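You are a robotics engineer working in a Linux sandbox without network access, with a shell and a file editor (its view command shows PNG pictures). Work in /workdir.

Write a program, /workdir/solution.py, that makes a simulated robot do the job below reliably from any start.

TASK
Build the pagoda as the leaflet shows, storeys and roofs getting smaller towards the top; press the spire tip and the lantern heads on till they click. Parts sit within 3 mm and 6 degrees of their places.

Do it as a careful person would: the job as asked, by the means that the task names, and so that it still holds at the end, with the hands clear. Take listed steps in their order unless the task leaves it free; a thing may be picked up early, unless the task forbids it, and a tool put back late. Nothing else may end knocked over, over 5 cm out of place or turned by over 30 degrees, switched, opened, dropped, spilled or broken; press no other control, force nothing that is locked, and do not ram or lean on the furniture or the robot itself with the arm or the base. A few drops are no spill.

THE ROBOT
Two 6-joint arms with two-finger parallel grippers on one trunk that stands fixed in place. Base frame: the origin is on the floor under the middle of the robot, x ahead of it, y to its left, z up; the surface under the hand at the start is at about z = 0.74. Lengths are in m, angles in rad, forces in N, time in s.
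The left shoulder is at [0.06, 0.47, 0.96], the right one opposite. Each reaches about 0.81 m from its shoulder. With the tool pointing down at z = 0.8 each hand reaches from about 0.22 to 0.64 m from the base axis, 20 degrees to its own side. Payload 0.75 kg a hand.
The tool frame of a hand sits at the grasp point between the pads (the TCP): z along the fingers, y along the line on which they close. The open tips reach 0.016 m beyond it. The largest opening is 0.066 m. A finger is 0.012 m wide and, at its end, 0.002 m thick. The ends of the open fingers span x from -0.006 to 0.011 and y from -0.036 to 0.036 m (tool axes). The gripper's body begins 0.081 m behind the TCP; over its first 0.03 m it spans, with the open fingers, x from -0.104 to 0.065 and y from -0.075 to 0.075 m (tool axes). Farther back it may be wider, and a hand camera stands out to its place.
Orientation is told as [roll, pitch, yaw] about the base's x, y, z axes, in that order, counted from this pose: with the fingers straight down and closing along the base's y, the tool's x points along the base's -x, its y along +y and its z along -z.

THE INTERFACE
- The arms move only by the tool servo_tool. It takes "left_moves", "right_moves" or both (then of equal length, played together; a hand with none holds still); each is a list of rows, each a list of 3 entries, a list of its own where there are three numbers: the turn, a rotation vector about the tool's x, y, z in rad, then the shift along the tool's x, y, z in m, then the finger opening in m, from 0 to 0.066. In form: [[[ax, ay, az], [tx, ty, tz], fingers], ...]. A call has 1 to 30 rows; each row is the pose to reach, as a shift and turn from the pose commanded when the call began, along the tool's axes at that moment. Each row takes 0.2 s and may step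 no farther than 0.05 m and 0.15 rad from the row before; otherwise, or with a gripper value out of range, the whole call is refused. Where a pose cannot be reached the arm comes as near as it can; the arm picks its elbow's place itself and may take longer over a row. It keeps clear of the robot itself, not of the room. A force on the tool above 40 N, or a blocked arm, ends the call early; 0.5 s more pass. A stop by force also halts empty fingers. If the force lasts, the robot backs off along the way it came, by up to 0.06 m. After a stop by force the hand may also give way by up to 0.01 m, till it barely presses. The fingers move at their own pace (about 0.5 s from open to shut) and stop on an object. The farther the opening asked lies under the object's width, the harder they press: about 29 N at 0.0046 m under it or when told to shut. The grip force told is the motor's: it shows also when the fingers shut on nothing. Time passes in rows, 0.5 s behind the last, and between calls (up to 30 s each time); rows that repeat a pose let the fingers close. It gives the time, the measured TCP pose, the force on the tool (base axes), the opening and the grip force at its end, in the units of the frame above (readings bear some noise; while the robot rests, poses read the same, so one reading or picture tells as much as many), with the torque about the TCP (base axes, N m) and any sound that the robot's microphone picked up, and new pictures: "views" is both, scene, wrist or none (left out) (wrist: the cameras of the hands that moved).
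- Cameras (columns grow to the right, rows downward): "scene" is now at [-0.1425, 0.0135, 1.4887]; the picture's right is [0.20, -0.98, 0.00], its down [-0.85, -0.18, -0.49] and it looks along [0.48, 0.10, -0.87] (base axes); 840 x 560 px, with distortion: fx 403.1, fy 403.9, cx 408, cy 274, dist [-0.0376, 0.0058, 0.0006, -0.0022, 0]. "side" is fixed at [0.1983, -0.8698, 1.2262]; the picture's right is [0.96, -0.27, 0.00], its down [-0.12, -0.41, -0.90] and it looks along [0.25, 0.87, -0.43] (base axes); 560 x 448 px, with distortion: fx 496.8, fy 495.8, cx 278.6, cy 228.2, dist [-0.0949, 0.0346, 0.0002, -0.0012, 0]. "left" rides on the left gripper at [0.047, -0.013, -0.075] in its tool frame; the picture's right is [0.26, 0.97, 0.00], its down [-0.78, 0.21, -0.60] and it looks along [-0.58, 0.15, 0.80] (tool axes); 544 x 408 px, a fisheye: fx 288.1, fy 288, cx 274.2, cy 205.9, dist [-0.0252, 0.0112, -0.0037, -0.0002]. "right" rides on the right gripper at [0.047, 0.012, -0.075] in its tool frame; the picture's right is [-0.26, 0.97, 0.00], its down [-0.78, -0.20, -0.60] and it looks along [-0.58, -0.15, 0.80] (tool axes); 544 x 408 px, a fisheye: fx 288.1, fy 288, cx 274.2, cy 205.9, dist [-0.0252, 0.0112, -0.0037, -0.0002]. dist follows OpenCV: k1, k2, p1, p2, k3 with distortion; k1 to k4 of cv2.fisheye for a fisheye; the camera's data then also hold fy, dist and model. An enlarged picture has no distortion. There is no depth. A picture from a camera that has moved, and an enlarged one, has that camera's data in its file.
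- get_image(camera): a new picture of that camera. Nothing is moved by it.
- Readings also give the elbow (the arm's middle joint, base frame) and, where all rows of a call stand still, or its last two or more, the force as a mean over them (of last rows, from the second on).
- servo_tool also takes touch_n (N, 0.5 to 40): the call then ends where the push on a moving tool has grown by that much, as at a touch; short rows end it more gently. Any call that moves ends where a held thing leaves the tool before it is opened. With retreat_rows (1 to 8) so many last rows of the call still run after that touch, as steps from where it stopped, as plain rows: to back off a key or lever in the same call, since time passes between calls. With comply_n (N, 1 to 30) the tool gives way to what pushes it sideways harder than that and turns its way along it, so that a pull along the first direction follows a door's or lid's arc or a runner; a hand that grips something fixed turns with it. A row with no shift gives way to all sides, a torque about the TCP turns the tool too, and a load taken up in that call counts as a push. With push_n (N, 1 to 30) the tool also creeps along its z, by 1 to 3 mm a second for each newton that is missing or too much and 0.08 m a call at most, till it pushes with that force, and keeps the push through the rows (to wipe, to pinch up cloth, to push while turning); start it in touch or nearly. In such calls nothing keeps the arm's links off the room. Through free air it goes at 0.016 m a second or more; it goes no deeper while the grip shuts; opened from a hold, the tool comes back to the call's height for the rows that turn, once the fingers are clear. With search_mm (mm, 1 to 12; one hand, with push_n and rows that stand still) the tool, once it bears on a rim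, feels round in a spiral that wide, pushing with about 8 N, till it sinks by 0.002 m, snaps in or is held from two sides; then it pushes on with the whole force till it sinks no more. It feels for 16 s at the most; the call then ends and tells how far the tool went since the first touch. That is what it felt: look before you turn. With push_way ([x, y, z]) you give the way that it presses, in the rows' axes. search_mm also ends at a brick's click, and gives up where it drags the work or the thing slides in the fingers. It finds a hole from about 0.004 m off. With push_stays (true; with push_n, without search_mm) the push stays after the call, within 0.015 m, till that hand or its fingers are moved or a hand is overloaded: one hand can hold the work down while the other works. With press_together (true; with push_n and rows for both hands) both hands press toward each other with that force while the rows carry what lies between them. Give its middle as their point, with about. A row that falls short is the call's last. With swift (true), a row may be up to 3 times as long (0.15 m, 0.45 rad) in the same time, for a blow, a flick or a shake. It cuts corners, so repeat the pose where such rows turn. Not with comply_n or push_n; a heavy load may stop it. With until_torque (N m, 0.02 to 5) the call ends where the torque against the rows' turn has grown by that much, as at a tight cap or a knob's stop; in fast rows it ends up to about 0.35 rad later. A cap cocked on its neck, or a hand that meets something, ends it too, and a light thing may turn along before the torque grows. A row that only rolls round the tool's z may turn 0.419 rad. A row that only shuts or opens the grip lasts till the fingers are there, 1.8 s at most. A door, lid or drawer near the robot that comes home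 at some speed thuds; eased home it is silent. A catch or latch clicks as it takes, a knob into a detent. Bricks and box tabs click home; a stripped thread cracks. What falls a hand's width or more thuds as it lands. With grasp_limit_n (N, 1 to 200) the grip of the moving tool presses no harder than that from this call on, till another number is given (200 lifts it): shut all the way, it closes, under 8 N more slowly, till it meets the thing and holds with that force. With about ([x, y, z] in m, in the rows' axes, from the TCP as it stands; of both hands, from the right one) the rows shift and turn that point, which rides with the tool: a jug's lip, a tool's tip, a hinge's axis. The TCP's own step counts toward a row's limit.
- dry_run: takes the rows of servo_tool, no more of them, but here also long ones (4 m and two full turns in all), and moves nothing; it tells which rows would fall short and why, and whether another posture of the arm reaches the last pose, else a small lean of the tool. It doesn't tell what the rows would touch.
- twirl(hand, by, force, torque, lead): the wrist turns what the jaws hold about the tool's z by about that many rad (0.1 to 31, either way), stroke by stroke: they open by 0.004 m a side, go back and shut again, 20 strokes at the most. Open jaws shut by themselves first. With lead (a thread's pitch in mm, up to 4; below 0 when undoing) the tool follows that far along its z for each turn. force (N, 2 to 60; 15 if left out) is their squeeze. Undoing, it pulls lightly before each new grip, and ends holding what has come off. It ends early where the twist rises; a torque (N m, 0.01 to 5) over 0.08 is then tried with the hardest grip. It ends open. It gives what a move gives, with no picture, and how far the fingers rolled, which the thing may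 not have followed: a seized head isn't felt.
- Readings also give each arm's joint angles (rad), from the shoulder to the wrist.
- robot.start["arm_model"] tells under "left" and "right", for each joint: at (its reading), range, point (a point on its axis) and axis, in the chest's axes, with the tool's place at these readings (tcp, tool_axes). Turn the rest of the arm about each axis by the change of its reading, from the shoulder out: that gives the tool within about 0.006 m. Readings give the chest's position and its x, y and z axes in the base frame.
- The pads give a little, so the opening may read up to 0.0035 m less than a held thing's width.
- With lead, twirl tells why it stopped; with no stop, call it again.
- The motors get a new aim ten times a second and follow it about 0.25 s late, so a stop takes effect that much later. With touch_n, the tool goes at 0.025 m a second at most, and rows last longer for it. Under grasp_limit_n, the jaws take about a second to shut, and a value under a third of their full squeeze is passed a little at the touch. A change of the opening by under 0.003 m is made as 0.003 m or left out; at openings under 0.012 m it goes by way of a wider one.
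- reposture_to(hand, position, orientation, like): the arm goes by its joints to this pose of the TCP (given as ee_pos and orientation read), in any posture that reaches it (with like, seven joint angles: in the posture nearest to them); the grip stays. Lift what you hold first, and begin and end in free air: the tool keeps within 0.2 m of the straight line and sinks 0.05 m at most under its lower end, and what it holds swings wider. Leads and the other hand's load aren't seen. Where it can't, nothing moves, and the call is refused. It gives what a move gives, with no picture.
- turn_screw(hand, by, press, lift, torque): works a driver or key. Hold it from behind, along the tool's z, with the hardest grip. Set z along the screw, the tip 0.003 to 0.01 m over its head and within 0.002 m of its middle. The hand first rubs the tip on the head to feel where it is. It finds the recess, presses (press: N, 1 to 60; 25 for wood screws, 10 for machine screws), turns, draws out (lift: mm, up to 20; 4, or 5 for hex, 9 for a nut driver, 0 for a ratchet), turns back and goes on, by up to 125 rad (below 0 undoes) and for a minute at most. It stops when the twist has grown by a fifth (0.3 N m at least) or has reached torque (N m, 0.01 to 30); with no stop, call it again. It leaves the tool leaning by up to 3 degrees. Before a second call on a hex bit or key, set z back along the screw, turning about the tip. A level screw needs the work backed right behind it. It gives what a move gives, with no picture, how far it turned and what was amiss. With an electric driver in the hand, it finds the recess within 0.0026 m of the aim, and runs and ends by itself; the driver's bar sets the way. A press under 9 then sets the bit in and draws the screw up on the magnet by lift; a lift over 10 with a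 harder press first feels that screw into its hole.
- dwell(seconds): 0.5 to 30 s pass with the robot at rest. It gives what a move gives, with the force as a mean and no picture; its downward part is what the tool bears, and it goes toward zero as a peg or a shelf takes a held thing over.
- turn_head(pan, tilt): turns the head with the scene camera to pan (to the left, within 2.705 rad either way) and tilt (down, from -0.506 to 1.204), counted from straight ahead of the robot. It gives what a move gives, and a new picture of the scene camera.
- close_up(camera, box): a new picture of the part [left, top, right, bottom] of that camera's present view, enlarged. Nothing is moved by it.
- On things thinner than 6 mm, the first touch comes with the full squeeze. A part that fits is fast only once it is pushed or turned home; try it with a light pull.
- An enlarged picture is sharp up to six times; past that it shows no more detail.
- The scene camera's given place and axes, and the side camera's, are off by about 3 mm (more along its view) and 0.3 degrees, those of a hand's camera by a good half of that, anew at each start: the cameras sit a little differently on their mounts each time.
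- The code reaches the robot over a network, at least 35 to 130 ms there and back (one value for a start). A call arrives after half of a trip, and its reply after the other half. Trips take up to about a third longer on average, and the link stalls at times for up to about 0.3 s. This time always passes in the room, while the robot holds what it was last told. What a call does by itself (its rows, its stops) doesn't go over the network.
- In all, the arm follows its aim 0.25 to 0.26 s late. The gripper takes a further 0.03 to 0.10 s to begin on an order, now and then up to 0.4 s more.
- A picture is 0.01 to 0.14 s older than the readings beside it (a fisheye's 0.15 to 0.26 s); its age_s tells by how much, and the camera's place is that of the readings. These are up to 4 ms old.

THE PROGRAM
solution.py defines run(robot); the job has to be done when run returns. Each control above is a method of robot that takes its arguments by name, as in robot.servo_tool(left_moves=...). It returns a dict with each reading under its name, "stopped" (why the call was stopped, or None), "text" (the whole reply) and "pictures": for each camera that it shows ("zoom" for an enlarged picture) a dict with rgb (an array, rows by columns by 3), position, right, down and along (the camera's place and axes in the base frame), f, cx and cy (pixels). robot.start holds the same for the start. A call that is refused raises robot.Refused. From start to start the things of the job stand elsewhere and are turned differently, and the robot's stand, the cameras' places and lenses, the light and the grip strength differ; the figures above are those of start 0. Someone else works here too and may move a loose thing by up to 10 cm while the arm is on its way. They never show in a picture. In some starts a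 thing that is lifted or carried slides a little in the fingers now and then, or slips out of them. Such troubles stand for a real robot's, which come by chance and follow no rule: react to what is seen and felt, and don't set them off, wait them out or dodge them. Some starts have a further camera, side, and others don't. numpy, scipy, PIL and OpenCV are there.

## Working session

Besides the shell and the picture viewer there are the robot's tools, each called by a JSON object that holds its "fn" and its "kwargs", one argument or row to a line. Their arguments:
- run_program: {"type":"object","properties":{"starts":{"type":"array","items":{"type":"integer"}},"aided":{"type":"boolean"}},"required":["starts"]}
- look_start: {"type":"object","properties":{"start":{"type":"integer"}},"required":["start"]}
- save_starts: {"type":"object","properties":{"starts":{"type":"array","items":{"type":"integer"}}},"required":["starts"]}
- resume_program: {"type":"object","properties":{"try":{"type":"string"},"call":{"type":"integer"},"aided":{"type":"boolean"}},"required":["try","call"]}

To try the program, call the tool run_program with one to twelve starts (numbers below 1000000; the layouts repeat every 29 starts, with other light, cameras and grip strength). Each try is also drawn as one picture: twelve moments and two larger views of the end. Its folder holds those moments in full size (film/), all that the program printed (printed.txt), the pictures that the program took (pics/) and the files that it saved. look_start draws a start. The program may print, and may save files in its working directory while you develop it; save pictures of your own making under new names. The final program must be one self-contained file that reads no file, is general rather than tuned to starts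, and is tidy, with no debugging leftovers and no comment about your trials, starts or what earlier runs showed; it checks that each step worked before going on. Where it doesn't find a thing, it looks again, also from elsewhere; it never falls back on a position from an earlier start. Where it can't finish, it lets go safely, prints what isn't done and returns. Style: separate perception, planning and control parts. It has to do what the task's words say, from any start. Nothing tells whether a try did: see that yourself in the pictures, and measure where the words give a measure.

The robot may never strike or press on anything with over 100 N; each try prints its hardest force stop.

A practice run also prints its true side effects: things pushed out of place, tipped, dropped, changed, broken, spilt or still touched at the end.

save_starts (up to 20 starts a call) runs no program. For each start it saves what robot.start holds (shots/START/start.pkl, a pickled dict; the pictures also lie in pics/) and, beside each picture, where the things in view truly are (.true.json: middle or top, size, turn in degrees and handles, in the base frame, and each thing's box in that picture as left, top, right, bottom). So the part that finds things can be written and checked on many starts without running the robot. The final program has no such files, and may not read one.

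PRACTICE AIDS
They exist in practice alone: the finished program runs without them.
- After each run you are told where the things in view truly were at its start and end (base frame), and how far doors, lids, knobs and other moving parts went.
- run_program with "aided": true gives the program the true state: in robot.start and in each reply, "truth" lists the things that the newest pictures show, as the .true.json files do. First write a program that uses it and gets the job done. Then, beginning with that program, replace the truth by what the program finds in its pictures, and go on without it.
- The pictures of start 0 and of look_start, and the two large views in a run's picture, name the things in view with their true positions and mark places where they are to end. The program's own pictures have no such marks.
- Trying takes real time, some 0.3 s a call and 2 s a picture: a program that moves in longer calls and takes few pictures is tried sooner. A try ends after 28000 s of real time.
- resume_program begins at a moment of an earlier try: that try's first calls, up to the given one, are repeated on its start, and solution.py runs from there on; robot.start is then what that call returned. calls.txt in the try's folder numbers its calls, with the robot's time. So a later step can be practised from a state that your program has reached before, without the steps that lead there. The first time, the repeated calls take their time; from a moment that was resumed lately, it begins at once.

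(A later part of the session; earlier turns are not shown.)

```bash
cd /workdir; cat src/s6_job.py
```

```text
# ======================================================================================================
# The job
# ======================================================================================================

EVERYTHING = sum(SEARCH_ORDER, ())
MOST_FAILURES = 8


def leeway(kind, across, upright):
    """How exactly a part is to be placed, along and about the base's axes."""
    return np.array([across * MM, across * MM, upright * MM, DEG, DEG, (4 if kind.folds == ROUND else 0.5) * DEG])


class Builder:
    """Works through the leaflet: finds each part, brings it to its seat, and checks that it sits."""

    def __init__(self, robot):
        self.rig = Rig(robot)
        self.world, self.arms, self.steps = self.rig.world, self.rig.arms, leaflet_steps()
        self.failures = {step.part: 0 for step in self.steps}
        self.tried, self.checked, self.waiting, self.unsure = set(), set(), {}, False

    def build(self):
        self.attempt(self.begin)
        for _ in range(200):
            step = self.next_step()
            if step is None:
                self.attempt(self.recover)
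                if self.next_step() is None:
                    break
            elif not self.attempt(self.advance, step):
                self.failures[step.part] += 1
            if self.unsure or self.rig.thudded:
                self.attempt(self.recover)

    def attempt(self, action, *arguments):
        try:
            action(*arguments)
        except Trouble as trouble:
            print(f"Trouble: {trouble}.")
            self.unsure = True
            return False
        return True

    def done(self, step):
        return self.world.mounted(step.part) and step.part in self.checked

    def next_step(self):
        """The first step that is neither done, nor given up, nor behind one that was."""
        blocked, held = set(), {self.world.held(side) for side in SIDES}
        steps = []
        for step in self.steps:
            if not self.done(step):
                if self.failures[step.part] >= MOST_FAILURES or step.support in blocked:
                    blocked |= {step.part, step.support} - {"base"}
                else:
                    steps.append(step)
        return next((step for step in steps if step.part in held), steps[0] if steps else None)

    def finish(self):
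        """Lets go of what is still held, clears the hands away and tells how the job stands."""
        for side in SIDES:
            self.attempt(self.let_go, side)
            self.attempt(self.park, side)
        undone = [step.part for step in self.steps if not self.done(step)]
        print("Not done: " + ", ".join(undone) + "." if undone else "The pagoda is built.")

    # ---- Looking ----

    def begin(self):
        for side in SIDES:
            self.world.calibrate(self.rig.views[side])
            self.arms[side].relax()
            self.park(side)
        picture = self.rig.call("turn_head", pan=0.15, tilt=0.9)["pictures"]["scene"]
        self.world.belief.local["scene"] = given_pose(picture)
        self.rig.views["scene"] = View("scene", picture)
        self.world.find_table(self.rig.views["scene"])
        self.world.detect(self.rig.views["scene"], ["base", "leaflet"])
        self.survey()

    def park(self, side):
        """Takes an arm out of the way; one that holds a part waits over the place it took it from."""
        goal = self.waiting[side] if self.world.held(side) else PARKED[side]
        if abs(self.world.joints(side) - goal).max() > 0.15:
            self.arms[side].travel(goal)

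    def survey(self):
        """Checks all things in an enlarged picture of the table, and searches for those that have gone."""
        world = self.world
        (near, right), (far, left) = world.table
        corners = np.array([[x, y, TABLE] for x in (near, min(far, near + 0.65)) for y in (right, left)])
        view = self.rig.close_up("scene", corners, 3, 2)
        if "base" in world.things and not world.observe(view, "base", doubtful=True):
            world.relocate_base(view)
        for _ in range(6):
            gone = self.forget(world.update(view)[1])
            for step in self.steps:
                if step.part in self.tried - world.things and {"base", step.support} <= world.things:
                    if world.suppose(view, step.part, raised(seat_pose(world, step), 0.003)):
                        self.judge(step)
            if not gone:
                break
        world.detect(view, EVERYTHING, (0, 1, 2))
        self.unsure = self.rig.thudded = False

    def forget(self, missing):
        """Drops the missing things from the world, but none that is held or bears another."""
        bearing = {step.support for step in self.steps if self.world.mounted(step.part)}
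        gone = missing - bearing - {"base"} - {self.world.held(side) for side in SIDES}
        self.world.things -= gone
        self.checked -= gone
        return gone

    def recover(self):
        for side, arm in self.arms.items():
            name = self.world.held(side)
            arm.relax()
            if name and not self.holds(side, name):
                self.world.belief.attach(name, None)
                self.world.things.remove(name)
                arm.fingers(kind_of(name).width)
            self.park(side)
        self.survey()

    def search(self, step):
        """Looks for a part from above with the hands' cameras, on its seat as well as on the table."""
        world, name = self.world, step.part
        around = world.pose(name if name in world.belief.slot else "scene")[:3, 3]
        for side, tool in lookouts(world, around)[:12]:
            self.park(SIDES[side == "left"])
            self.arms[side].grip = 0.066
            self.arms[side].travel(inverse(side, tool))
            view = self.rig.picture(side)
            world.update(view)
            world.detect(view, [name, "base"], (0, 1, 2))
            if {name, "base"} <= world.things:
                return
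        raise Trouble(f"the {name} can't be found")

    def look(self, side, *needed):
        world = self.world
        seen, missing = world.update(self.rig.picture(side), doubtful=needed)
        self.unsure |= any(world.belief.parent[name] is None and name not in FIXTURES for name in missing)
        for name in sorted(set(needed) - seen):
            raise Trouble(f"the {name} isn't where it was")

    def look_closely(self, side, name, below):
        """An enlarged look at a small part and at what lies under it."""
        shape, pose = kind_of(name).shape, self.world.pose(name)
        if shape.radius < 0.035:
            points = np.vstack([apply(raised(pose, -drop), shape.corners) for drop in (0, below)])
            self.world.update(self.rig.close_up(side, points))

    def holds(self, side, name):
        return -0.004 < self.world.opening[side] - kind_of(name).width < 0.002

    # ---- Handling ----

    def advance(self, step):
        """Does the next thing that brings a part nearer to its seat."""
        world, name = self.world, step.part
        self.rig.task = name
        if not {name, "base"} <= world.things:
            return self.search(step)
        if world.mounted(name):
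            return self.press_home(step)
        route = Route(world, step, regrip=self.failures[name] % 3 == 2)
        if not route.legs:
            raise Trouble(f"no grip brings the {name} to its seat")
        take, put, last = route.first_leg()
        self.park(SIDES[put.side == "left"])
        if take:
            return self.pick(name, take)
        return self.mount(step, put) if last else self.put_down(name, put)

    def pick(self, name, hold):
        world, arm, kind = self.world, self.arms[hold.side], kind_of(name)
        grip = invert(world.pose(name)) @ hold.pose @ hold.grip

        def tool(back):
            return world.pose(name) @ grip @ shift(z=-back)

        back = standoff(kind, grip)
        arm.grip = hold.opening
        arm.travel(inverse(arm.side, tool(back)))
        for _ in range(3):
            self.look(arm.side, name)
            if norm(arm.error(tool(back), PINCH)[:3]) < 0.008:
                break
            arm.line(tool(back))
        above = back - 0.026
        arm.line(tool(above + 0.008))
        self.look(arm.side, name)
        arm.approach(tool(above), PINCH, tool(0)[:3, 2], leeway(kind, 1.0, 2.0))
        for _ in range(3):
            arm.step(arm.reading_for(tool(0)))
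            if (abs(arm.error(tool(0), PINCH)) < leeway(kind, 1.5, 1.2) * [1, 1, 1, 2, 2, 3]).all():
                break
        arm.relax()
        arm.fingers(*np.arange(hold.opening - 0.004, kind.width - 0.005, -0.004), 0, 0)
        if not self.holds(arm.side, name):
            arm.fingers(hold.opening)
            arm.line(tool(back))
            raise Trouble(f"the fingers didn't close on the {name}")
        world.grasp(arm.side, name, grip)
        self.rig.clicked.discard(name)
        self.waiting[arm.side] = inverse(arm.side, raised(arm.tool, HOVER))
        arm.line(raised(arm.tool, HOVER))

    def release(self, arm, name, opening):
        grip = invert(self.world.belief.local[name])
        arm.relax()
        self.world.belief.attach(name, None)
        arm.fingers(*np.arange(kind_of(name).width, opening, 0.004), opening)
        arm.line(arm.tool @ shift(z=-standoff(kind_of(name), grip)), stride=0.006)

    def let_go(self, side):
        """Sets a held part down where it was taken from."""
        arm, name = self.arms[side], self.world.held(side)
        if name:
            self.park(side)
            arm.lower(raised(arm.tool, -2 * HOVER), PINCH, TOUCH)
            self.release(arm, name, min(kind_of(name).width + 0.008, 0.066))

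    def put_down(self, name, hold):
        world, arm = self.world, self.arms[hold.side]
        pose = hold.pose @ hold.grip @ world.belief.local[name]

        def tool(height):
            return raised(pose, height) @ invert(world.belief.local[name])

        arm.travel(inverse(arm.side, tool(HOVER)))
        self.look(arm.side, name)
        arm.line(tool(0.007))
        arm.lower(tool(-0.008), PINCH, TOUCH)
        self.release(arm, name, hold.opening)
        world.rest_on_floor(name)
        self.look(arm.side, name)

    def mount(self, step, hold):
        """Sets the held part into or onto its seat and lets go."""
        world, arm, name, kind = self.world, self.arms[hold.side], step.part, kind_of(step.part)
        turn = hold.grip @ world.belief.local[name]

        def tool(height, attempt=0):
            aside = 0.45 * MM * np.sqrt(attempt) * np.array([np.cos(2.4 * attempt), np.sin(2.4 * attempt)])
            return shift(*aside, height) @ seat_pose(world, step) @ turn @ invert(world.belief.local[name])

        hover = step.depth + 0.02
        arm.travel(inverse(arm.side, viewpoint(world, self.rig.views[arm.side], tool(hover), step.support)))
        self.look(arm.side, name, step.support)
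        self.look_closely(arm.side, step.support, 0)
        arm.line(tool(hover), tool(step.depth + 0.009))
        self.tried.add(name)
        for attempt in range(8):
            self.look(arm.side, name)
            self.look_closely(arm.side, name, 0.02)
            foot = world.belief.local[name][:3, 3]
            if attempt and step.clicks:
                # A part that may be on its pin stays low: lifted farther, it would pull its support out.
                arm.step(arm.reading_for(tool(step.depth + 0.002, attempt)))
            else:
                arm.approach(tool(step.depth + 0.002, attempt), foot, -UP, leeway(kind, 0.4, 1))
            height = arm.lower(tool(-0.004, attempt), foot, 7) - 0.004
            if height < step.depth - (0.002 if step.clicks else 0.004):
                break
            arm.step(arm.reading_for(raised(arm.tool, 0.004 if step.clicks else 0.008)))
        else:
            raise Trouble(f"the {name} doesn't go on")
        if step.clicks:
            self.attempt(arm.press, tool(0, attempt), foot)
        self.release(arm, name, hold.opening)
        self.check_seat(arm.side, step)

    def check_seat(self, side, step):
        world, name = self.world, step.part
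        world.belief.attach(name, "base")
        if name in self.rig.clicked:
            world.belief.local[name] = invert(world.pose("base")) @ seat_pose(world, step)
        world.belief.loosen(name, spread(1, 1, 1 if name in self.rig.clicked else 2, 3, 3, 1))
        self.look(side, name)
        self.look_closely(side, name, 0)
        self.judge(step)
        if not world.mounted(name):
            raise Trouble(f"the {name} doesn't sit right")

    def judge(self, step):
        """Takes a part as seated, as still to be pressed, or as one that has to be set in anew."""
        world, name, clicked = self.world, step.part, step.part in self.rig.clicked
        pose = invert(seat_pose(world, step)) @ world.pose(name)
        aside, height, tilt = norm(pose[:2, 3]), pose[2, 3], np.arccos(min(pose[2, 2], 1))
        share = 0.75 if self.failures[name] < 2 else 1.0
        if max(aside / 0.003, height / 0.004, tilt / (6 * DEG)) < share and (clicked or not step.clicks):
            folds = kind_of(name).folds
            yaw = np.arctan2(pose[1, 0], pose[0, 0])
            yaw = yaw if folds == ROUND else np.round(yaw * folds / (2 * np.pi)) * 2 * np.pi / folds
            world.seat(name, step.support, step.seat @ spin(2, yaw))
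            self.checked.add(name)
        elif not (step.clicks and (clicked or (aside < 0.005 and height < step.depth and tilt < 20 * DEG))):
            world.belief.attach(name, None)

    def press_home(self, step):
        """Takes the knob of a part on its pin between the fingertips, which sets it straight, and presses on it."""
        world, name = self.world, step.part
        holds = pressing_holds(world, step)
        if not holds:
            raise Trouble(f"no hand can press on the {name}")
        hold = holds[self.failures[name] // 2 % len(holds)]
        arm = self.arms[hold.side]

        def tool(height):
            return raised(pressing_pose(world, step), height) @ hold.grip

        self.park(SIDES[hold.side == "left"])
        arm.grip = hold.opening
        arm.travel(inverse(arm.side, tool(0.022)))
        self.look(arm.side, name)
        self.look_closely(arm.side, name, 0.01)
        arm.line(tool(0.009))
        arm.approach(tool(0), FINGERTIPS, -UP, leeway(kind_of(name), 0.6, 1))
        arm.relax()
        arm.fingers(0.016, 0.011, 0.0065, 0.0065)
        self.attempt(arm.press, tool(seat_pose(world, step)[2, 3] - world.pose(name)[2, 3] - 0.003), FINGERTIPS)
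        arm.relax()
        arm.fingers(0.011, 0.015, hold.opening)
        arm.line(raised(arm.tool, 0.025), stride=0.006)
        self.check_seat(arm.side, step)
        if name not in self.checked:
            raise Trouble(f"the {name} " + ("leans" if name in self.rig.clicked else "didn't click"))


def run(robot):
    builder = Builder(robot)
    try:
        builder.build()
    finally:
        builder.finish()
```

```bash
cd /workdir; cat src/s4_planning.py
```

```text
# ======================================================================================================
# Planning
# ======================================================================================================

HOVER = 0.035
FAR = 0.03
HOP_COST = 3.0
PARKED = {side: inverse(side, shift(0.1, 0.78 * sign, 1.1) @ spin(2, 1.45 * sign) @ TOOL_DOWN)
          for side, sign in zip(SIDES, (1, -1))}
FOREARM_BALLS = np.array([[0, 0, z, 0.045] for z in np.linspace(0, FOREARM, 6)])
ROBOT_BODY = Shape().solid(*[rectangle(500, 1300, z, x=-75) for z in (0, 835)])
for shoulder in SHOULDER.values():
    ROBOT_BODY.solid(*[rectangle(190, 190, z, y=shoulder[1] / MM, x=shoulder[0] / MM) for z in (835, 1000)])


@dataclass
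class Step:
    """A step of the leaflet. The part engages `depth` above its seat on the support."""
    part: str
    support: str
    seat: np.ndarray
    depth: float
    clicks: bool


def leaflet_steps():
    def step(part, support, x, y, z, depth, clicks=False):
        return Step(part, support, shift(x * MM, y * MM, z * MM), depth * MM, clicks)

    steps = [step("stairs", "base", 0, -30.5, 6, 8)]
    steps += [step(f"post {n}", "base", x, -68, 6, 8) for n, x in ((1, -62), (2, 62))]
    steps += [step(f"head {n}", f"post {n}", 0, 0, 30, 9, True) for n in (1, 2)]
    for n in range(1, 6):
        steps.append(step(f"storey {n}", f"roof {n - 1}", 0, 0, 22, 10) if n > 1 else
                     step("storey 1", "base", 0, 25, 30, 10))
        steps.append(step(f"roof {n}", f"storey {n}", 0, 0, 16, 8))
    steps.append(step("spire", "roof 5", 0, 0, 22, 16))
    steps += [step(f"ring {n}", "spire", 0, 0, 4 + 12 * n, 58 - 12 * n) for n in (1, 2, 3)]
    return steps + [step("tip", "spire", 0, 0, 52, 10, True)]


def raised(pose, height):
    return shift(z=height) @ pose


def standoff(kind, grips):
    """How far the tool has to draw back from a grip to be clear of the part."""
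    return np.maximum(HOVER, 0.03 - apply(invert(grips), kind.shape.corners)[..., 2].min(-1))


def levelled(kind, pose):
    """A round part that lies, turned about its own axis so that its y axis is level."""
    if kind.folds < ROUND or abs(pose[2, 2]) > 0.9:
        return pose
    return pose @ spin(2, np.arctan2(pose[2, 1], pose[2, 0]))


def seat_pose(world, step):
    """Where a part is to end: on its support, and as near to its place on the base as the play allows."""
    seat, base = world.pose(step.support) @ step.seat, world.pose("base")
    yaw = np.arctan2(*(base[:3, :2].T @ seat[:3, 0])[::-1])
    if kind_of(step.part).folds == 4:
        seat = seat @ spin(2, -np.clip((yaw + np.pi / 4) % (np.pi / 2) - np.pi / 4, -0.6 * DEG, 0.6 * DEG))
    return seat


def posture_cost(side, tools):
    """How awkward tool poses are for an arm; infinite where it can't take them."""
    q = inverse(side, tools)
    bend, lean = q[..., 2] - CRANK, np.arccos(np.clip(-tools[..., 2, 2], -1, 1))
    sight = np.arccos(np.clip(0.47 * tools[..., 2, 0] - 0.88 * tools[..., 2, 2], -1, 1))
    cost = ((lean / 0.7) ** 2 + (tools[..., 2, 1] / 0.15) ** 2 + (sight / 1.2) ** 4 + (0.5 / (bend + 1e-6)) ** 3
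            + (q[..., 3] / 1.5) ** 2 + (0.35 / (q[..., 4] + 1e-6)) ** 2 + (q[..., 5] / 2.7) ** 10)
    possible = (bend > 0.33) & (q[..., 4] > 0.3) & ((q > JOINT_LOW + 0.2) & (q < JOINT_HIGH - 0.2)).all(-1)
    return np.where(possible, cost, np.inf)


def gaps(world, side, q, probes, skip=(), extra=()):
    """For each posture, how far the arm keeps from the table and from each thing, the latter counted up to FAR."""
    frames = links(side, q)
    centres = np.concatenate([apply(frames[-1], probes[:, :3]), apply(frames[2], FOREARM_BALLS[:, :3])], 1)
    radii = np.broadcast_to(np.r_[probes[:, 3], FOREARM_BALLS[:, 3]], centres.shape[:2])
    found = [(centres[..., 2] - TABLE - radii).min(1)]
    things = [(kind_of(name).shape, world.pose(name)) for name in world.things if name not in skip]
    low, high = (centres - radii[..., None]).min(0), (centres + radii[..., None]).max(0)
    for shape, pose in [*things, *extra, (ROBOT_BODY, np.eye(4))]:
        corners = apply(pose, shape.corners)
        close = np.maximum(corners.min(0) - high, low - corners.max(0)).max(-1) < FAR
        points, radius = centres[:, close], radii[:, close]
        gap = np.maximum(corners.min(0) - points, points - corners.max(0)).max(-1) - radius
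        near = gap < FAR
        gap[near] = np.maximum(gap[near], shape.distance(apply(invert(pose), points[near])) - radius[near])
        found.append(gap.min(1, initial=FAR))
    return np.array(found).T


def cramp_cost(gap):
    """The cost of working at these gaps; infinite where the hand would touch something."""
    return np.where(gap > 0.6 * MM, (2 * MM / np.maximum(gap, 0.6 * MM)) ** 2, np.inf).sum(-1)


def carried_probes(world, side, opening):
    """Balls in the tool's axes that cover the hand and what it holds."""
    probes, name = hand_probes(opening), world.held(side)
    if name is None:
        return probes
    shape = kind_of(name).shape
    points = apply(world.belief.local[name], shape.points[::1 + len(shape.points) // 50])
    return np.vstack([probes, np.c_[points, np.full(len(points), MM)]])


def densify(side, postures, stride, turn):
    """Adds postures in between, so that the tool's steps stay under a stride and a turn."""
    dense = [postures[0]]
    for a, b in zip(postures, postures[1:]):
        tools = forward(side, np.linspace(a, b, 9))
        steps = invert(tools[:-1]) @ tools[1:]
        angle = np.arccos(np.clip((np.trace(steps, axis1=1, axis2=2) - 2) / 2, -1, 1))
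        count = np.ceil(8 * max(norm(steps[:, :3, 3], axis=1).max() / stride, angle.max() / turn, 1e-3))
        dense += list(np.linspace(a, b, int(count) + 1)[1:])
    return np.array(dense)


def transit(world, side, goal, opening):
    """Joint angles along a short way to the goal that keeps clear of everything; None if there is no such way."""
    start, chance = world.joints(side), np.random.default_rng(0)
    probes, skip = carried_probes(world, side, max(opening, world.opening[side])), [world.held(side)]

    def lifted(q, height):
        tool, via = forward(side, q), q.copy()
        via[:3] = inverse(side, raised(tool, max(0.0, height - tool[2, 3])))[:3]
        via[2] = max(via[2], CRANK + 0.3)
        via[4] = np.clip(q[4] + q[1] + q[2] - via[1] - via[2], 0.3, 2.0)
        return via

    options = [[start, goal]]
    for height in np.arange(0.82, 1.2, 0.04):
        first, last = lifted(start, height), lifted(goal, height)
        options += [[start, first, goal], [start, last, goal], [start, first, last, goal]]
        for _ in range(12):
            middle = (first + last) / 2 + chance.normal(size=6) * [0.25, 0.3, 0.35, 0, 0.3, 0]
            options.append([start, first, np.clip(middle, [-2, -1.2, 0.5, -3, 0.3, -3], JOINT_HIGH - 0.2), last, goal])
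    lengths = [norm(np.diff(option, axis=0) * [5, 5, 3, 1, 1, 0.3], axis=1).sum() + 0.1 * len(option)
               for option in options]
    best = -np.inf, None
    for index in np.argsort(lengths):
        path = densify(side, options[index], 0.012, 0.1)
        gap = gaps(world, side, path, probes, skip)
        gone = np.r_[0, np.cumsum(norm(np.diff(forward(side, path)[:, :3, 3], axis=0), axis=1))][:, None]
        wanted = np.minimum(gap[0] + 0.25 * gone, gap[-1] + 0.25 * (gone[-1] - gone)) - 2 * MM
        spare = (gap - np.minimum(wanted, np.r_[0.07, np.full(gap.shape[1] - 1, 0.025)])).min()
        if spare > best[0] and (gap > np.minimum(np.minimum(gap[0], gap[-1]) - 2 * MM, 2 * MM)).all():
            best = spare, np.array(options[index])
        if spare >= 0:
            break
    return best[1]


def free_places(world, name):
    """Footings on the table and the trays with room for the part, where both arms come nearest."""
    cell, origin = 0.002, world.table[0]
    free = np.zeros(((world.table[1] - origin) / cell).astype(int)[::-1], np.uint8)
    free[8:-8, 8:-8] = 1
    for other in world.things - {name} - {world.held(side) for side in SIDES}:
        for piece in kind_of(other).shape.pieces[other.endswith("tray"):]:
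            cells = (apply(world.pose(other), piece)[:, :2] - origin) / cell
            cv2.fillConvexPoly(free, cv2.convexHull(cells.round().astype(np.int32)), 0)
    room = cv2.distanceTransform(free, cv2.DIST_L2, 5) * cell - 0.9 * kind_of(name).shape.radius
    rows, columns = np.nonzero(room > 0.008)
    places = origin + cell * np.c_[columns, rows]
    merit = 2 * np.minimum(room[rows, columns], 0.03) - np.max([norm(places - at[:2], axis=1)
                                                                for at in SHOULDER.values()], 0)
    found = []
    while len(places) and len(found) < 40:
        found.append(places[merit.argmax()])
        apart = norm(places - found[-1], axis=1) > 0.035
        places, merit = places[apart], merit[apart]
    return np.array([shift(*place, z) for place, z in zip(found, world.floor(np.array(found)))])


@dataclass
class Hold:
    """A hand at a part: the part's pose, the tool's pose in the part's axes, and the opening to come and go with."""
    side: str
    pose: np.ndarray
    grip: np.ndarray
    opening: float


class Route:
    """The easiest way to bring a part to its seat: in one go, or putting it down on the way to change the grip.

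    The states are the seat, the part's present pose and poses on the floor. Their costs for each hand and grip
    are first judged by the arm's posture alone; those on the best way are then checked for room, until all are.
    """

    def __init__(self, world, step, regrip=False):
        name = self.name = step.part
        self.world, self.kind = world, kind_of(name)
        holder = next((side for side in SIDES if world.held(side) == name), None)
        self.grips = self.kind.grips
        if holder:
            self.grips = np.vstack([self.grips, [invert(world.belief.local[name])]])
        self.local = self.kind.turns @ self.grips[:, None]
        self.poses = np.array([seat_pose(world, step), levelled(self.kind, world.pose(name))])
        self.lifts, self.care = {0: step.depth + 0.02}, {0: 2.5 if step.clicks else 1.0}
        self.costs = np.vstack([self.posture_costs(pose[None], self.lifts.get(k, HOVER)).min(-1) * self.care.get(k, 1)
                                for k, pose in enumerate(self.poses)])
        self.holds = {}
        if holder:
            self.costs[0, :, -1] += 100 * regrip
            self.costs[1] = np.inf
            self.costs[1, SIDES.index(holder), -1], self.holds[1] = 0, None
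        self.cost, self.legs = self.solve()
        if self.cost > 2 * HOP_COST:
            self.add_stations()
            self.cost, self.legs = self.solve()

    def posture_costs(self, poses, lift):
        """Costs by pose, hand, grip and turn, for poses that differ only along the floor."""
        attitude = poses[0] @ self.local
        usable = (attitude[..., 2, 2] < 0.1) & (abs(attitude[..., 2, 1]) < 0.45)
        tools = poses[:, None] @ self.local[usable]
        backed = tools.copy()
        backed[..., 3] -= tools[..., 2] * standoff(self.kind, self.local[usable])[:, None]
        costs = np.full((len(poses), 2) + usable.shape, np.inf, np.float32)
        for hand, side in enumerate(SIDES):
            costs[:, hand, usable] = np.max([posture_cost(side, each) for each in (tools, backed, raised(tools, lift))], 0)
        return costs

    def add_stations(self):
        footings = free_places(self.world, self.name)
        for rest in self.kind.rests[:2] if len(footings) else ():
            upright = rest[2, 2] > 0.99
            if upright and self.name == "spire":
                continue
            yaws = spin(2, np.arange(ROUND // self.kind.folds if upright else ROUND) * 2 * np.pi / ROUND)
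            poses = (footings[:, None] @ yaws @ rest).reshape(-1, 4, 4)
            self.poses = np.vstack([self.poses, poses])
            self.costs = np.vstack([self.costs, self.posture_costs(poses, HOVER).min(-1) + 1.5 * (not upright)])

    def check(self, state):
        """Adds the cost of cramped room to a state, and keeps the best turn and opening for each grip."""
        pose, lift = self.poses[state], self.lifts.get(state, HOVER)
        postures = self.posture_costs(pose[None], lift)[0] * self.care.get(state, 1)
        openings = [min(self.kind.width + extra * MM, 0.066) for extra in (11, 6)]
        costs = np.stack([postures] * len(openings), -1)
        for (hand, side), (k, opening) in itertools.product(enumerate(SIDES), enumerate(openings)):
            usable = postures[hand] < 12 * self.care.get(state, 1)
            costs[hand, ~usable, k] = np.inf
            if usable.any():
                gap = np.min([gaps(self.world, side, inverse(side, raised(pose @ self.local[usable], height)),
                                   hand_probes(opening), [self.name], [(self.kind.shape, pose)])
                              for height in (0, lift / 2)], 0)
                costs[hand, usable, k] += cramp_cost(gap)
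                if state == 0 and self.kind.knob:
                    costs[hand, usable, k] += cramp_cost(gaps(self.world, side, inverse(side, pose @ self.local[usable]),
                                                              hand_probes(self.kind.width), [self.name]))
        costs = costs.reshape(2, len(self.grips), -1)
        self.costs[state] = costs.min(-1) + np.nan_to_num(self.costs[state] - postures.min(-1), posinf=0)
        self.holds[state] = [[Hold(side, pose, self.local[grip, best // len(openings)], openings[best % len(openings)])
                              for grip, best in enumerate(costs[hand].argmin(-1))] for hand, side in enumerate(SIDES)]

    def solve(self):
        """The total cost, and the legs as (state from, state to, hand, grip)."""
        while True:
            costs = self.costs.reshape(len(self.costs), -1)
            ahead = [np.r_[0, np.full(len(costs) - 1, np.inf)]]
            for _ in range(3):
                ahead.append((costs + (costs + ahead[-1][:, None]).min(0)).min(1) + HOP_COST)
                ahead[-1][0] = 0
                total, ahead[-1][1] = ahead[-1][1], np.inf
            if np.isinf(total):
                return total, []
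            legs, state = [], 1
            for rest in ahead[-2::-1]:
                if state:
                    target, grip = np.unravel_index((costs[state] + costs + rest[:, None]).argmin(), costs.shape)
                    legs.append((state, target, *divmod(grip, len(self.grips))))
                    state = target
            unchecked = {state for leg in legs for state in leg[:2]} - set(self.holds)
            if not unchecked:
                return total, legs
            for state in unchecked:
                self.check(state)

    def first_leg(self):
        """How to take the part (None if it is held), how to put it down, and whether that is on its seat."""
        source, target, hand, grip = self.legs[0]
        return self.holds[source] and self.holds[source][hand][grip], self.holds[target][hand][grip], target == 0


def pressing_pose(world, step):
    """The part's height on its pin, as an upright pose on the axis of its seat."""
    return shift(*seat_pose(world, step)[:2, 3], world.pose(step.part)[2, 3])


def pressing_holds(world, step):
    """Ways to set the fingertips on a part's knob. The best press straight, and close along the way it leans."""
    kind, pose, opening, found = kind_of(step.part), pressing_pose(world, step), 0.02, []
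    aside = spot(invert(pose) @ world.pose(step.part), kind.knob * MM * UP) * [1, 1, 0]
    for side in SIDES:
        heading = spin(2, np.arctan2(*(pose[:2, 3] - SHOULDER[side][:2])[::-1]))
        local = (heading @ kind.turns @ grips((kind.knob + 1,), 0)[:, None]).reshape(-1, 4, 4)
        local = local[local[:, 2, 2] < -0.6]
        q = inverse(side, pose @ local)
        costs = (np.maximum(posture_cost(side, pose @ local), posture_cost(side, raised(pose @ local, 0.02)))
                 + (q[:, 3] / 0.3) ** 2 + (norm(np.cross(local[:, :3, 1], aside), axis=1) / (2 * MM)) ** 2
                 + cramp_cost(gaps(world, side, q, hand_probes(opening), [step.part])))
        found += [(cost, Hold(side, pose, grip, opening)) for cost, grip in zip(costs, local) if np.isfinite(cost)]
    return [hold for _, hold in sorted(found, key=lambda entry: entry[0])]


def lookouts(world, around):
    """Hands and tool poses for looking over the table from above, the nearest to a place first."""
    found = []
    for place in itertools.product(*[np.arange(low + 0.07, high, 0.17) for low, high in world.table.T]):
        options = []
        for side in SIDES:
            heading = shift(*place, TABLE) @ spin(2, np.arctan2(*(place - SHOULDER[side][:2])[::-1]))
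            tools = (heading @ spin(2, np.array([[0], [np.pi / 2], [-np.pi / 2]])) @ spin(1, np.arange(-4, 3) * 0.2)
                     @ shift(z=0.14) @ TOOL_DOWN).reshape(-1, 4, 4)
            clear = gaps(world, side, inverse(side, tools), hand_probes(0.066)).min(1) > 0.02
            options += [(cost, side, tool) for cost, tool in zip(posture_cost(side, tools[clear]), tools[clear])]
        cost, side, tool = min(options, key=lambda entry: entry[0], default=(np.inf, None, None))
        if np.isfinite(cost):
            found.append((norm(place - around[:2]), side, tool))
    return [entry[1:] for entry in sorted(found, key=lambda entry: entry[0])]


def viewpoint(world, view, tool, name):
    """A tool pose near this one from which the hand's camera sees as much of a thing as the load lets it."""
    side = view.camera
    tools = np.array([tool] + [shift(far * np.cos(angle), far * np.sin(angle), rise) @ tool
                               for far in (0.025, 0.05, 0.08, 0.11) for rise in (0, 0.03)
                               for angle in np.arange(8) * np.pi / 4])
    gap = gaps(world, side, inverse(side, tools), carried_probes(world, side, world.opening[side]),
               [world.held(side)]).min(1)
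    tools = tools[(np.isfinite(posture_cost(side, tools)) & (gap > 0.012)) | (np.arange(len(tools)) == 0)]
    merits = []
    for candidate in tools:
        with world.imagining(side, candidate):
            outline = world.outline(view, name)
        merits.append(min(len(outline) / outline.total, 0.7) - 3 * norm((candidate - tool)[:3, 3]))
    return tools[np.argmax(merits)]
```

```bash
cd /workdir; cat src/s3_world.py
```

```text
FIXTURES = ("leaflet", "roof tray", "parts tray")
# Things are searched for in this order, each group among what the groups before it leave unexplained.
SEARCH_ORDER = (("base",), ("leaflet",), ("roof tray", "parts tray"), tuple(f"roof {n}" for n in range(1, 6)),
                tuple(f"storey {n}" for n in range(1, 6)), ("spire", "ring 1", "ring 2", "ring 3", "tip"),
                ("stairs", "head 1", "head 2", "post 1", "post 2"))
WORK_AREA = np.array([[0.15, -0.8], [1.0, 1.1]])
SHARP = 1.5 / MM  # pixels per metre from which small parts show well
JOINT_ERROR = np.diag((np.array([0.7, 0.7, 0.9, 1.5, 2.0, 4.5]) * DEG) ** 2)
TOOL_ERROR = spread(1.2, 1.2, 1.2, 0.3, 0.3, 0.3)
PINCH, FINGERTIPS = np.array([[3.6, 0, 11], [3.6, 0, 15.5]]) * MM
FOREARM_SHAPE = Shape().solid(rectangle(90, 90, -30), rectangle(90, 90, 330))


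def kind_of(name):
    return KINDS.get(name) or KINDS[name.rsplit(" ", 1)[0]]


class World:
    """What is known of the arms, the cameras and the things on the table, and how pictures change it."""

    def __init__(self, cameras):
        self.belief = Belief()
        self.things, self.table = set(), WORK_AREA
        self.opening, self.hands, self.last_seen_from = {}, {}, {}
        self.belief.put("scene", None, np.eye(4), spread(3, 3, 4, 0.3, 0.3, 0.3))
        for side, (tool, camera) in cameras.items():
            self.belief.put(f"{side} arm", None, tool, JOINT_ERROR)
            self.belief.put(f"{side} hand", f"{side} arm", np.eye(4), TOOL_ERROR)
            self.belief.put(side, f"{side} hand", invert(tool) @ camera, spread(1.2, 1.2, 2, 0.15, 0.15, 0.15))
            self.last_seen_from[side] = tool
        self.pose = self.belief.pose

    def read_arm(self, side, q, opening):
        self.belief.read_joints(side, q)
        if abs(opening - self.opening.get(side, -1)) > 0.2 * MM:
            self.opening[side], self.hands[side] = opening, hand_shape(opening)

    def joints(self, side):
        return inverse(side, self.pose(f"{side} hand"))

    def age_arms(self):
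        """What is known of a hand's error holds only near the posture it was learnt in."""
        for side in SIDES:
            tool = forward(side, self.belief.readings[side])
            way = untwist(invert(self.last_seen_from[side]) @ tool)
            distance = norm(way[:3]) + 0.1 * norm(way[3:])
            if distance > 0.3 * MM:
                self.belief.fade(f"{side} hand", np.exp(-(distance / 0.25) ** 2 / 2 - 0.003), TOOL_ERROR)
                self.last_seen_from[side] = tool

    def held(self, side):
        return next((name for name in self.things if self.belief.parent[name] == f"{side} hand"), None)

    def mounted(self, name):
        return name in self.things and self.belief.parent[name] == "base"

    def grasp(self, side, name, grip):
        """The fingers have closed on a part: it is now between their middles and square to them."""
        hand = f"{side} hand"
        self.belief.attach(name, hand)
        off = untwist(invert(grip @ shift(*PINCH)) @ invert(self.belief.local[name]) @ shift(*PINCH))
        centred = invert(grip @ shift(*PINCH) @ twist(off * [1, 0, 1, 0, 1, 0]) @ shift(*-PINCH))
        self.belief.loosen(name, self.in_hand(name, 0.3, 3, 0.3, 3, 1, 3))
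        self.belief.constrain(hand, name, centred, self.in_hand(name, 30, 0.25, 30, 0.7, 30, 0.5))

    def in_hand(self, name, *deviations):
        """Covariance of a held part from deviations in the tool's axes, about the fingertips."""
        carry = adjoint(invert(self.belief.local[name]) @ shift(*PINCH))
        return carry @ spread(*deviations) @ carry.T

    def on_floor(self, name, *deviations):
        """Covariance of a part from deviations in the base's axes."""
        carry = adjoint(invert(self.pose(name)) @ shift(*self.pose(name)[:3, 3]))
        return carry @ spread(*deviations) @ carry.T

    def rest_on_floor(self, name):
        """A part that was let go has sunk into its nearest rest."""
        pose, kind = self.pose(name), kind_of(name)
        rest = max(kind.rests, key=lambda each: -abs(each[2, 2] - pose[2, 2]))
        if abs(rest[2, 2]) < 0.9:
            pose = pose @ spin(2, np.arctan2(-pose[2, 1], -pose[2, 0]))
        footing = pose @ invert(rest)
        height = self.floor(footing[None, :2, 3])[0]
        self.set_down(name, shift(*footing[:2, 3], height) @ spin(2, np.arctan2(footing[1, 0], footing[0, 0])), rest)

    def seat(self, name, support, seat):
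        """A part that was let go has sunk into its seat."""
        self.belief.attach(name, "base")
        self.belief.local[name] = invert(self.pose("base")) @ self.pose(support) @ seat
        self.belief.loosen(name, spread(5, 5, 5, 5, 5, 5))
        self.belief.constrain(support, name, seat, spread(0.3, 0.3, 0.4, 0.4, 0.4, 1))
        self.belief.loosen("base", spread(0.3, 0.3, 0, 0, 0, 0.2))

    def relocate_base(self, view):
        """Searches for a base that was moved; what stands on it has gone along."""
        carried = {name for name in self.things if self.mounted(name)}
        self.things -= carried | {"base"}
        self.detect(view, ["base"])
        self.things |= carried | {"base"}

    def floor(self, places):
        """Height of the table, a tray or the base at places (x, y)."""
        points = np.c_[places, np.zeros(len(places))]
        height = np.full(len(places), TABLE)
        for name, half, y, z in (("roof tray", (170, 135), 0, 6), ("parts tray", (160, 130), 0, 6),
                                 ("base", (83, 88), 0, 14), ("base", (42, 42), 25, 30)):
            if name in self.things:
                local = apply(invert(self.pose(name)), points + TABLE * UP)[:, :2] / MM - [0, y]
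                height[(abs(local) < half).all(1)] = TABLE + z * MM
        return height

    def screens(self, view, point, radius, skip=()):
        """The shapes that may hide a ball given in the camera's axes, with their poses and margins."""
        to_camera = invert(self.pose(view.camera))
        found = [(kind_of(name).shape, to_camera @ self.pose(name), -0.8 * MM)
                 for name in sorted(self.things) if name not in skip]
        for side in SIDES:
            own = side == view.camera
            found.append((self.hands[side], to_camera @ self.pose(f"{side} hand"), (0.5 if own else 2.5) * MM))
            found += [] if own else [(FOREARM_SHAPE, to_camera @ frame, 0.0)
                                     for frame in links(side, self.joints(side))[1:3]]
        near = []
        for shape, pose, grow in found:
            centre = spot(pose, shape.centre)
            along = np.clip(centre @ point / (point @ point), 0, 1)
            if norm(centre - along * point) < shape.radius + radius:
                near.append((shape, pose, grow))
        return near

    @contextlib.contextmanager
    def imagining(self, side, tool):
        """For a moment, believes the hand to be elsewhere."""
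        real = self.belief.local[f"{side} arm"]
        self.belief.local[f"{side} arm"] = tool @ invert(self.belief.local[f"{side} hand"])
        yield
        self.belief.local[f"{side} arm"] = real

    def outline(self, view, name):
        shape, pose = kind_of(name).shape, invert(self.pose(view.camera)) @ self.pose(name)
        return Outline(view, shape, pose, self.screens(view, spot(pose, shape.centre), shape.radius, [name]))

    def calibrate(self, view):
        """Finds where a hand's camera sits, from the open fingers in its picture."""
        side = view.camera
        pose, jacobian = self.belief.relative(side, f"{side} hand")
        cov = jacobian @ self.belief.cov @ jacobian.T + spread(0.15, 0.15, 0.15, 0.03, 0.03, 0.03)
        match = best_match(view, self.hands[side], pose, cov, [])
        if match and match.support > 0.25:
            self.belief.absorb(jacobian, cov, untwist(invert(pose) @ match.pose), match.information)

    def match(self, view, name, doubt=0.0):
        """Looks for a thing near where it is believed to be; doubt widens the search.

        The thinner a thing is, the less its size in the picture is trusted to tell its distance.
        """
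        shape = kind_of(name).shape
        pose, jacobian = self.belief.relative(view.camera, name)
        depth = np.r_[spot(pose, shape.centre) @ pose[:3, :3] * 0.08 * MM / shape.corners[:, 0].max(), 0, 0, 0]
        cov = (jacobian @ self.belief.cov @ jacobian.T + spread(0.12, 0.12, 0.12, 0.1, 0.1, 0.1)
               + np.outer(depth, depth) + doubt)
        screens = self.screens(view, spot(pose, shape.centre), shape.radius, [name])
        return best_match(view, shape, pose, cov, screens), pose, jacobian, cov

    def observe(self, view, name, least=0.4, doubtful=False):
        """Updates the belief from one thing in a picture. Returns the match, or None if it isn't convincing.

        A doubtful thing may have been nudged or have slid in the fingers, so it is also looked for farther off.
        """
        self.age_arms()
        match, pose, jacobian, cov = self.match(view, name)
        if doubtful:
            parent = self.belief.parent[name] or ""
            doubt = (self.in_hand(name, 3, 0.5, 3, 2, 8, 1) if parent.endswith("hand") else
                     self.on_floor(name, 3, 3, 2, 6, 6, 2) if parent else self.on_floor(name, 4, 4, 0.3, 0.5, 0.5, 5))
            wider = self.match(view, name, doubt)
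            if wider[0] and wider[0].support > max(least, match.support + 0.08 if match else 0):
                self.belief.loosen(name, doubt)
                match, pose, jacobian, cov = wider
        if match is None or match.support < least or match.surprise > 60:
            return None
        self.belief.absorb(jacobian, cov, untwist(invert(pose) @ match.pose), match.information)
        return match

    def update(self, view, doubtful=()):
        """Observes the things that a picture should show. Returns those it shows, and those plainly missing.

        A false fit of the first thing would spoil all others, so a poor outcome is tried anew with another first.
        """
        self.age_arms()
        outlines = {name: self.outline(view, name) for name in sorted(self.things)}
        weights = {name: len(outline) * min(outline.scale.mean() / SHARP, 1) ** 3
                   for name, outline in outlines.items() if len(outline) >= 12}
        names, best = sorted(weights, key=lambda name: -weights[name]), (-np.inf, self.belief.saved(), {})
        for first in names[:4]:
            before = self.belief.saved()
            matches = {name: self.observe(view, name, doubtful=name in doubtful)
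                       for name in dict.fromkeys([first, *names])}
            quality = sum(weights[name] * match.support for name, match in matches.items() if match)
            if quality > 1.02 * best[0]:
                best = quality, self.belief.saved(), matches
            self.belief.restore(before)
            if quality > 0.7 * sum(weights.values()):
                break
        self.belief.restore(best[1])
        seen = {name for name, match in best[2].items() if match}
        return seen, {name for name in set(names) - seen if outlines[name].scale.mean() > 0.75 * SHARP
                      and len(outlines[name]) > max(25, 0.6 * outlines[name].total)}

    def suppose(self, view, name, pose):
        """Tries whether a thing that has gone stands on the base at about this pose."""
        self.belief.put(name, "base", invert(self.pose("base")) @ pose, spread(2, 2, 3, 5, 5, 3))
        if self.observe(view, name, 0.6):
            self.things.add(name)
        return name in self.things

    def set_down(self, name, footing, rest):
        """Enters a thing that rests on the floor at footing, known only roughly along the floor."""
        self.belief.put(name, None, footing @ rest, kind_of(name).looseness(rest, 8))
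        self.things.add(name)

    def floor_grid(self, view, step, height=0.0):
        """A grid of places over the table, where the picture shows them, and whether it does."""
        places = np.stack(np.meshgrid(*[np.arange(a, b, step) for a, b in self.table.T]), -1)
        points = np.c_[places.reshape(-1, 2), self.floor(places.reshape(-1, 2)) + height]
        seen = apply(invert(self.pose(view.camera)), points).reshape(*places.shape[:2], 3)
        return places, view.pixels(seen), view.shows(seen)

    def find_table(self, view):
        """The table is the largest patch of the colour that prevails in front of the robot."""
        places, pixels, shown = self.floor_grid(view, 0.005)
        hues, light = lookup(view.hues(), pixels), lookup(view.rgb, pixels).mean(-1)
        near = shown & (abs(places - [0.5, 0.15]) < [0.18, 0.55]).all(-1) & (light > 40)
        samples = hues[near][::20]
        wood = samples[(norm(samples[:, None] - samples, axis=-1) < 0.09).sum(1).argmax()]
        alike = shown & (norm(hues - wood, axis=-1) < 0.16)
        alike &= light > 0.55 * np.median(light[alike])
        labels = cv2.connectedComponents(cv2.morphologyEx(alike.astype(np.uint8), cv2.MORPH_OPEN, np.ones((3, 3))))[1]
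        top = labels == np.bincount(labels[labels > 0]).argmax()
        xs, ys = places[0, top.sum(0) > 0.1 * top.sum(0).max(), 0], places[top.sum(1) > 0.1 * top.sum(1).max(), 0, 1]
        self.table = np.array([[xs.min(), ys.min()], [xs.max(), ys.max()]])

    def colour_cast(self, view, hues, free):
        """How the hues of this picture differ from the nominal ones, judged by the bare table and trays."""
        places, pixels, shown = self.floor_grid(view, 0.01)
        shown &= lookup(free, pixels) > 0
        raised = self.floor(places[shown]) > TABLE
        casts = lookup(hues, pixels)[shown] - np.where(raised[:, None], HUES["tray"][:2], HUES["wood"][:2])
        casts = casts[::1 + len(casts) // 600]
        agreeing = norm(casts[:, None] - casts, axis=-1) < 0.07
        return casts[agreeing[agreeing.sum(1).argmax()]].mean(0) if len(casts) else np.zeros(2)

    def seeds(self, view, kind, like, free, count):
        """Places on the floor where the picture has a patch of the kind's colour that nothing known explains."""
        radius = kind.shape.radius
        height = spot(kind.rests[0], kind.shape.centre)[2]
        places, pixels, shown = self.floor_grid(view, np.clip(radius / 5, 0.003, 0.02), height)
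        if not shown.any():
            return []
        distance = np.median(norm(np.c_[places[shown], np.full(shown.sum(), TABLE)] - self.pose(view.camera)[:3, 3],
                                  axis=1))
        width = 0.4 * radius * view.focal[0] / distance
        shrink = max(1.0, width / 4)
        small = cv2.resize(np.dstack([like, free]), None, fx=1 / shrink, fy=1 / shrink, interpolation=cv2.INTER_AREA)
        near, around = (lookup(cv2.GaussianBlur(small, (0, 0), k * width / shrink), pixels / shrink) for k in (1, 3))
        score = shown * (near[..., 0] - (radius < 0.04) * near[..., 1] * around[..., 0] / (around[..., 1] + 0.01))
        places, score, found = places[score > 0.03], score[score > 0.03], []
        while len(score) and len(found) < count:
            found.append(places[score.argmax()])
            apart = norm(places - found[-1], axis=1) > 0.75 * radius
            places, score = places[apart], score[apart]
        return found

    def candidates(self, view, kind, like, seeds, rests, draws):
        """Fits of a kind at its seeds, as (score, footing, rest)."""
        shape, to_camera, found = kind.shape, invert(self.pose(view.camera)), []
        core = shape.centre + 0.7 * (shape.outline(np.array([1.0, 0, 0]))[0] - shape.centre)
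        for place in seeds:
            footing = shift(*place, self.floor(place[None])[0] if shape.radius < 0.1 else TABLE)
            screens = self.screens(view, spot(to_camera @ footing, shape.centre), 1.5 * shape.radius)
            tries = []
            for rest in rests:
                folds = kind.folds if abs(rest[2, 2]) > 0.99 else 1
                headings = 1 if kind is KINDS["leaflet"] else ROUND // folds
                cov = kind.looseness(rest, 0.24 * shape.radius / MM)
                for yaw in spin(2, np.arange(headings) * 2 * np.pi / ROUND):
                    tries += [(score, pose, blur, rest, cov) for score, pose, blur in
                              guesses(view, shape, to_camera @ footing @ yaw @ rest, cov, screens, 2, draws)]
            for _, pose, blur, rest, cov in sorted(tries, key=lambda entry: -entry[0])[:5]:
                match = refine(view, shape, pose, pose, cov, screens, blur)
                if match and match.visible > 0.4:
                    colour = lookup(like, view.pixels(apply(match.pose, core))[None]).mean()
                    score = match.support * min(1.0, 0.3 + 2 * colour) * min(1.0, 0.4 + match.visible)
                    found.append((score, invert(to_camera) @ match.pose @ invert(rest), rest))
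        return found

    def unexplained(self, view, names):
        """The pixels over the table that neither these things nor the hands fill."""
        mask = np.zeros(view.size[::-1], np.float32)

        def fill(points, value):
            points = points[view.shows(points, -view.size.max())]
            if len(points) > 2:
                cv2.fillConvexPoly(mask, cv2.convexHull(view.pixels(points).astype(np.int32)), value)

        places = self.floor_grid(view, 0.01)[0].reshape(-1, 2)
        fill(apply(invert(self.pose(view.camera)), np.c_[places, np.full(len(places), TABLE)]), 1)
        shapes = [(kind_of(name).shape, name) for name in names] + [(self.hands[s], f"{s} hand") for s in SIDES]
        for shape, node in shapes:
            for corners in shape.pieces:
                fill(apply(self.belief.relative(view.camera, node)[0], corners), 0)
        return mask

    def overlaps(self, kind, pose):
        """Whether a thing at this pose would stand inside another."""
        core = apply(pose, kind.shape.centre + 0.7 * (kind.shape.corners - kind.shape.centre))
        core = np.vstack([core, core.mean(0)])
        for name in self.things:
            other = kind_of(name)
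            if name.endswith("tray"):
                if "tray" in kind.colours and norm((self.pose(name) - pose)[:2, 3]) < 0.2:
                    return True
            elif other.shape.distance(apply(invert(self.pose(name)), core)).min() < -1.5 * MM:
                return True
        return False

    def detect_group(self, view, hues, missing, effort):
        """Enters the best fits for the missing things of one group; tells whether there was any."""
        free = self.unexplained(view, [name for name in self.things if not name.endswith("tray")
                                       and (name != "base" or effort < 2)])
        balanced, found, before = hues - self.colour_cast(view, hues, free).astype(np.float32), [], len(self.things)
        for kind in dict.fromkeys(map(kind_of, missing)):
            like = likeness(balanced, kind.colours, 1.5 if effort else 1.0).astype(np.float32) * free
            rests = kind.rests if effort == 2 else kind.rests[:kind.usual]
            count = (3 if kind.shape.radius > 0.1 else 8 + len(missing)) * (2 if effort else 1)
            seeds = self.seeds(view, kind, like, free, count)
            found += [(*entry, kind) for entry in self.candidates(view, kind, like, seeds, rests,
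                                                                  3000 if effort == 1 else 1000)]
        found.sort(key=lambda entry: -entry[0])
        least = 0.45 if effort else 0.6
        for score, footing, rest, kind in found:
            name = next((name for name in missing if kind_of(name) is kind and name not in self.things), None)
            if name and score > least and not self.overlaps(kind, footing @ rest):
                height = self.floor(footing[None, :2, 3])[0] if kind.shape.radius < 0.1 else TABLE
                yaw = np.arctan2(footing[1, 0], footing[0, 0])
                self.set_down(name, shift(*footing[:2, 3], height) @ spin(2, yaw), rest)
                self.observe(view, name, 0.2)
                least = max(least, 0.7 * score)
        return len(self.things) > before

    def detect(self, view, wanted, efforts=(0, 1)):
        """Searches a picture for things. Effort 1 takes colours less strictly; effort 2 also tries all rests."""
        hues = view.hues()
        for effort, group in itertools.product(efforts, SEARCH_ORDER):
            while missing := [name for name in group if name in wanted and name not in self.things]:
                if not self.detect_group(view, hues, missing, effort):
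                    break
```

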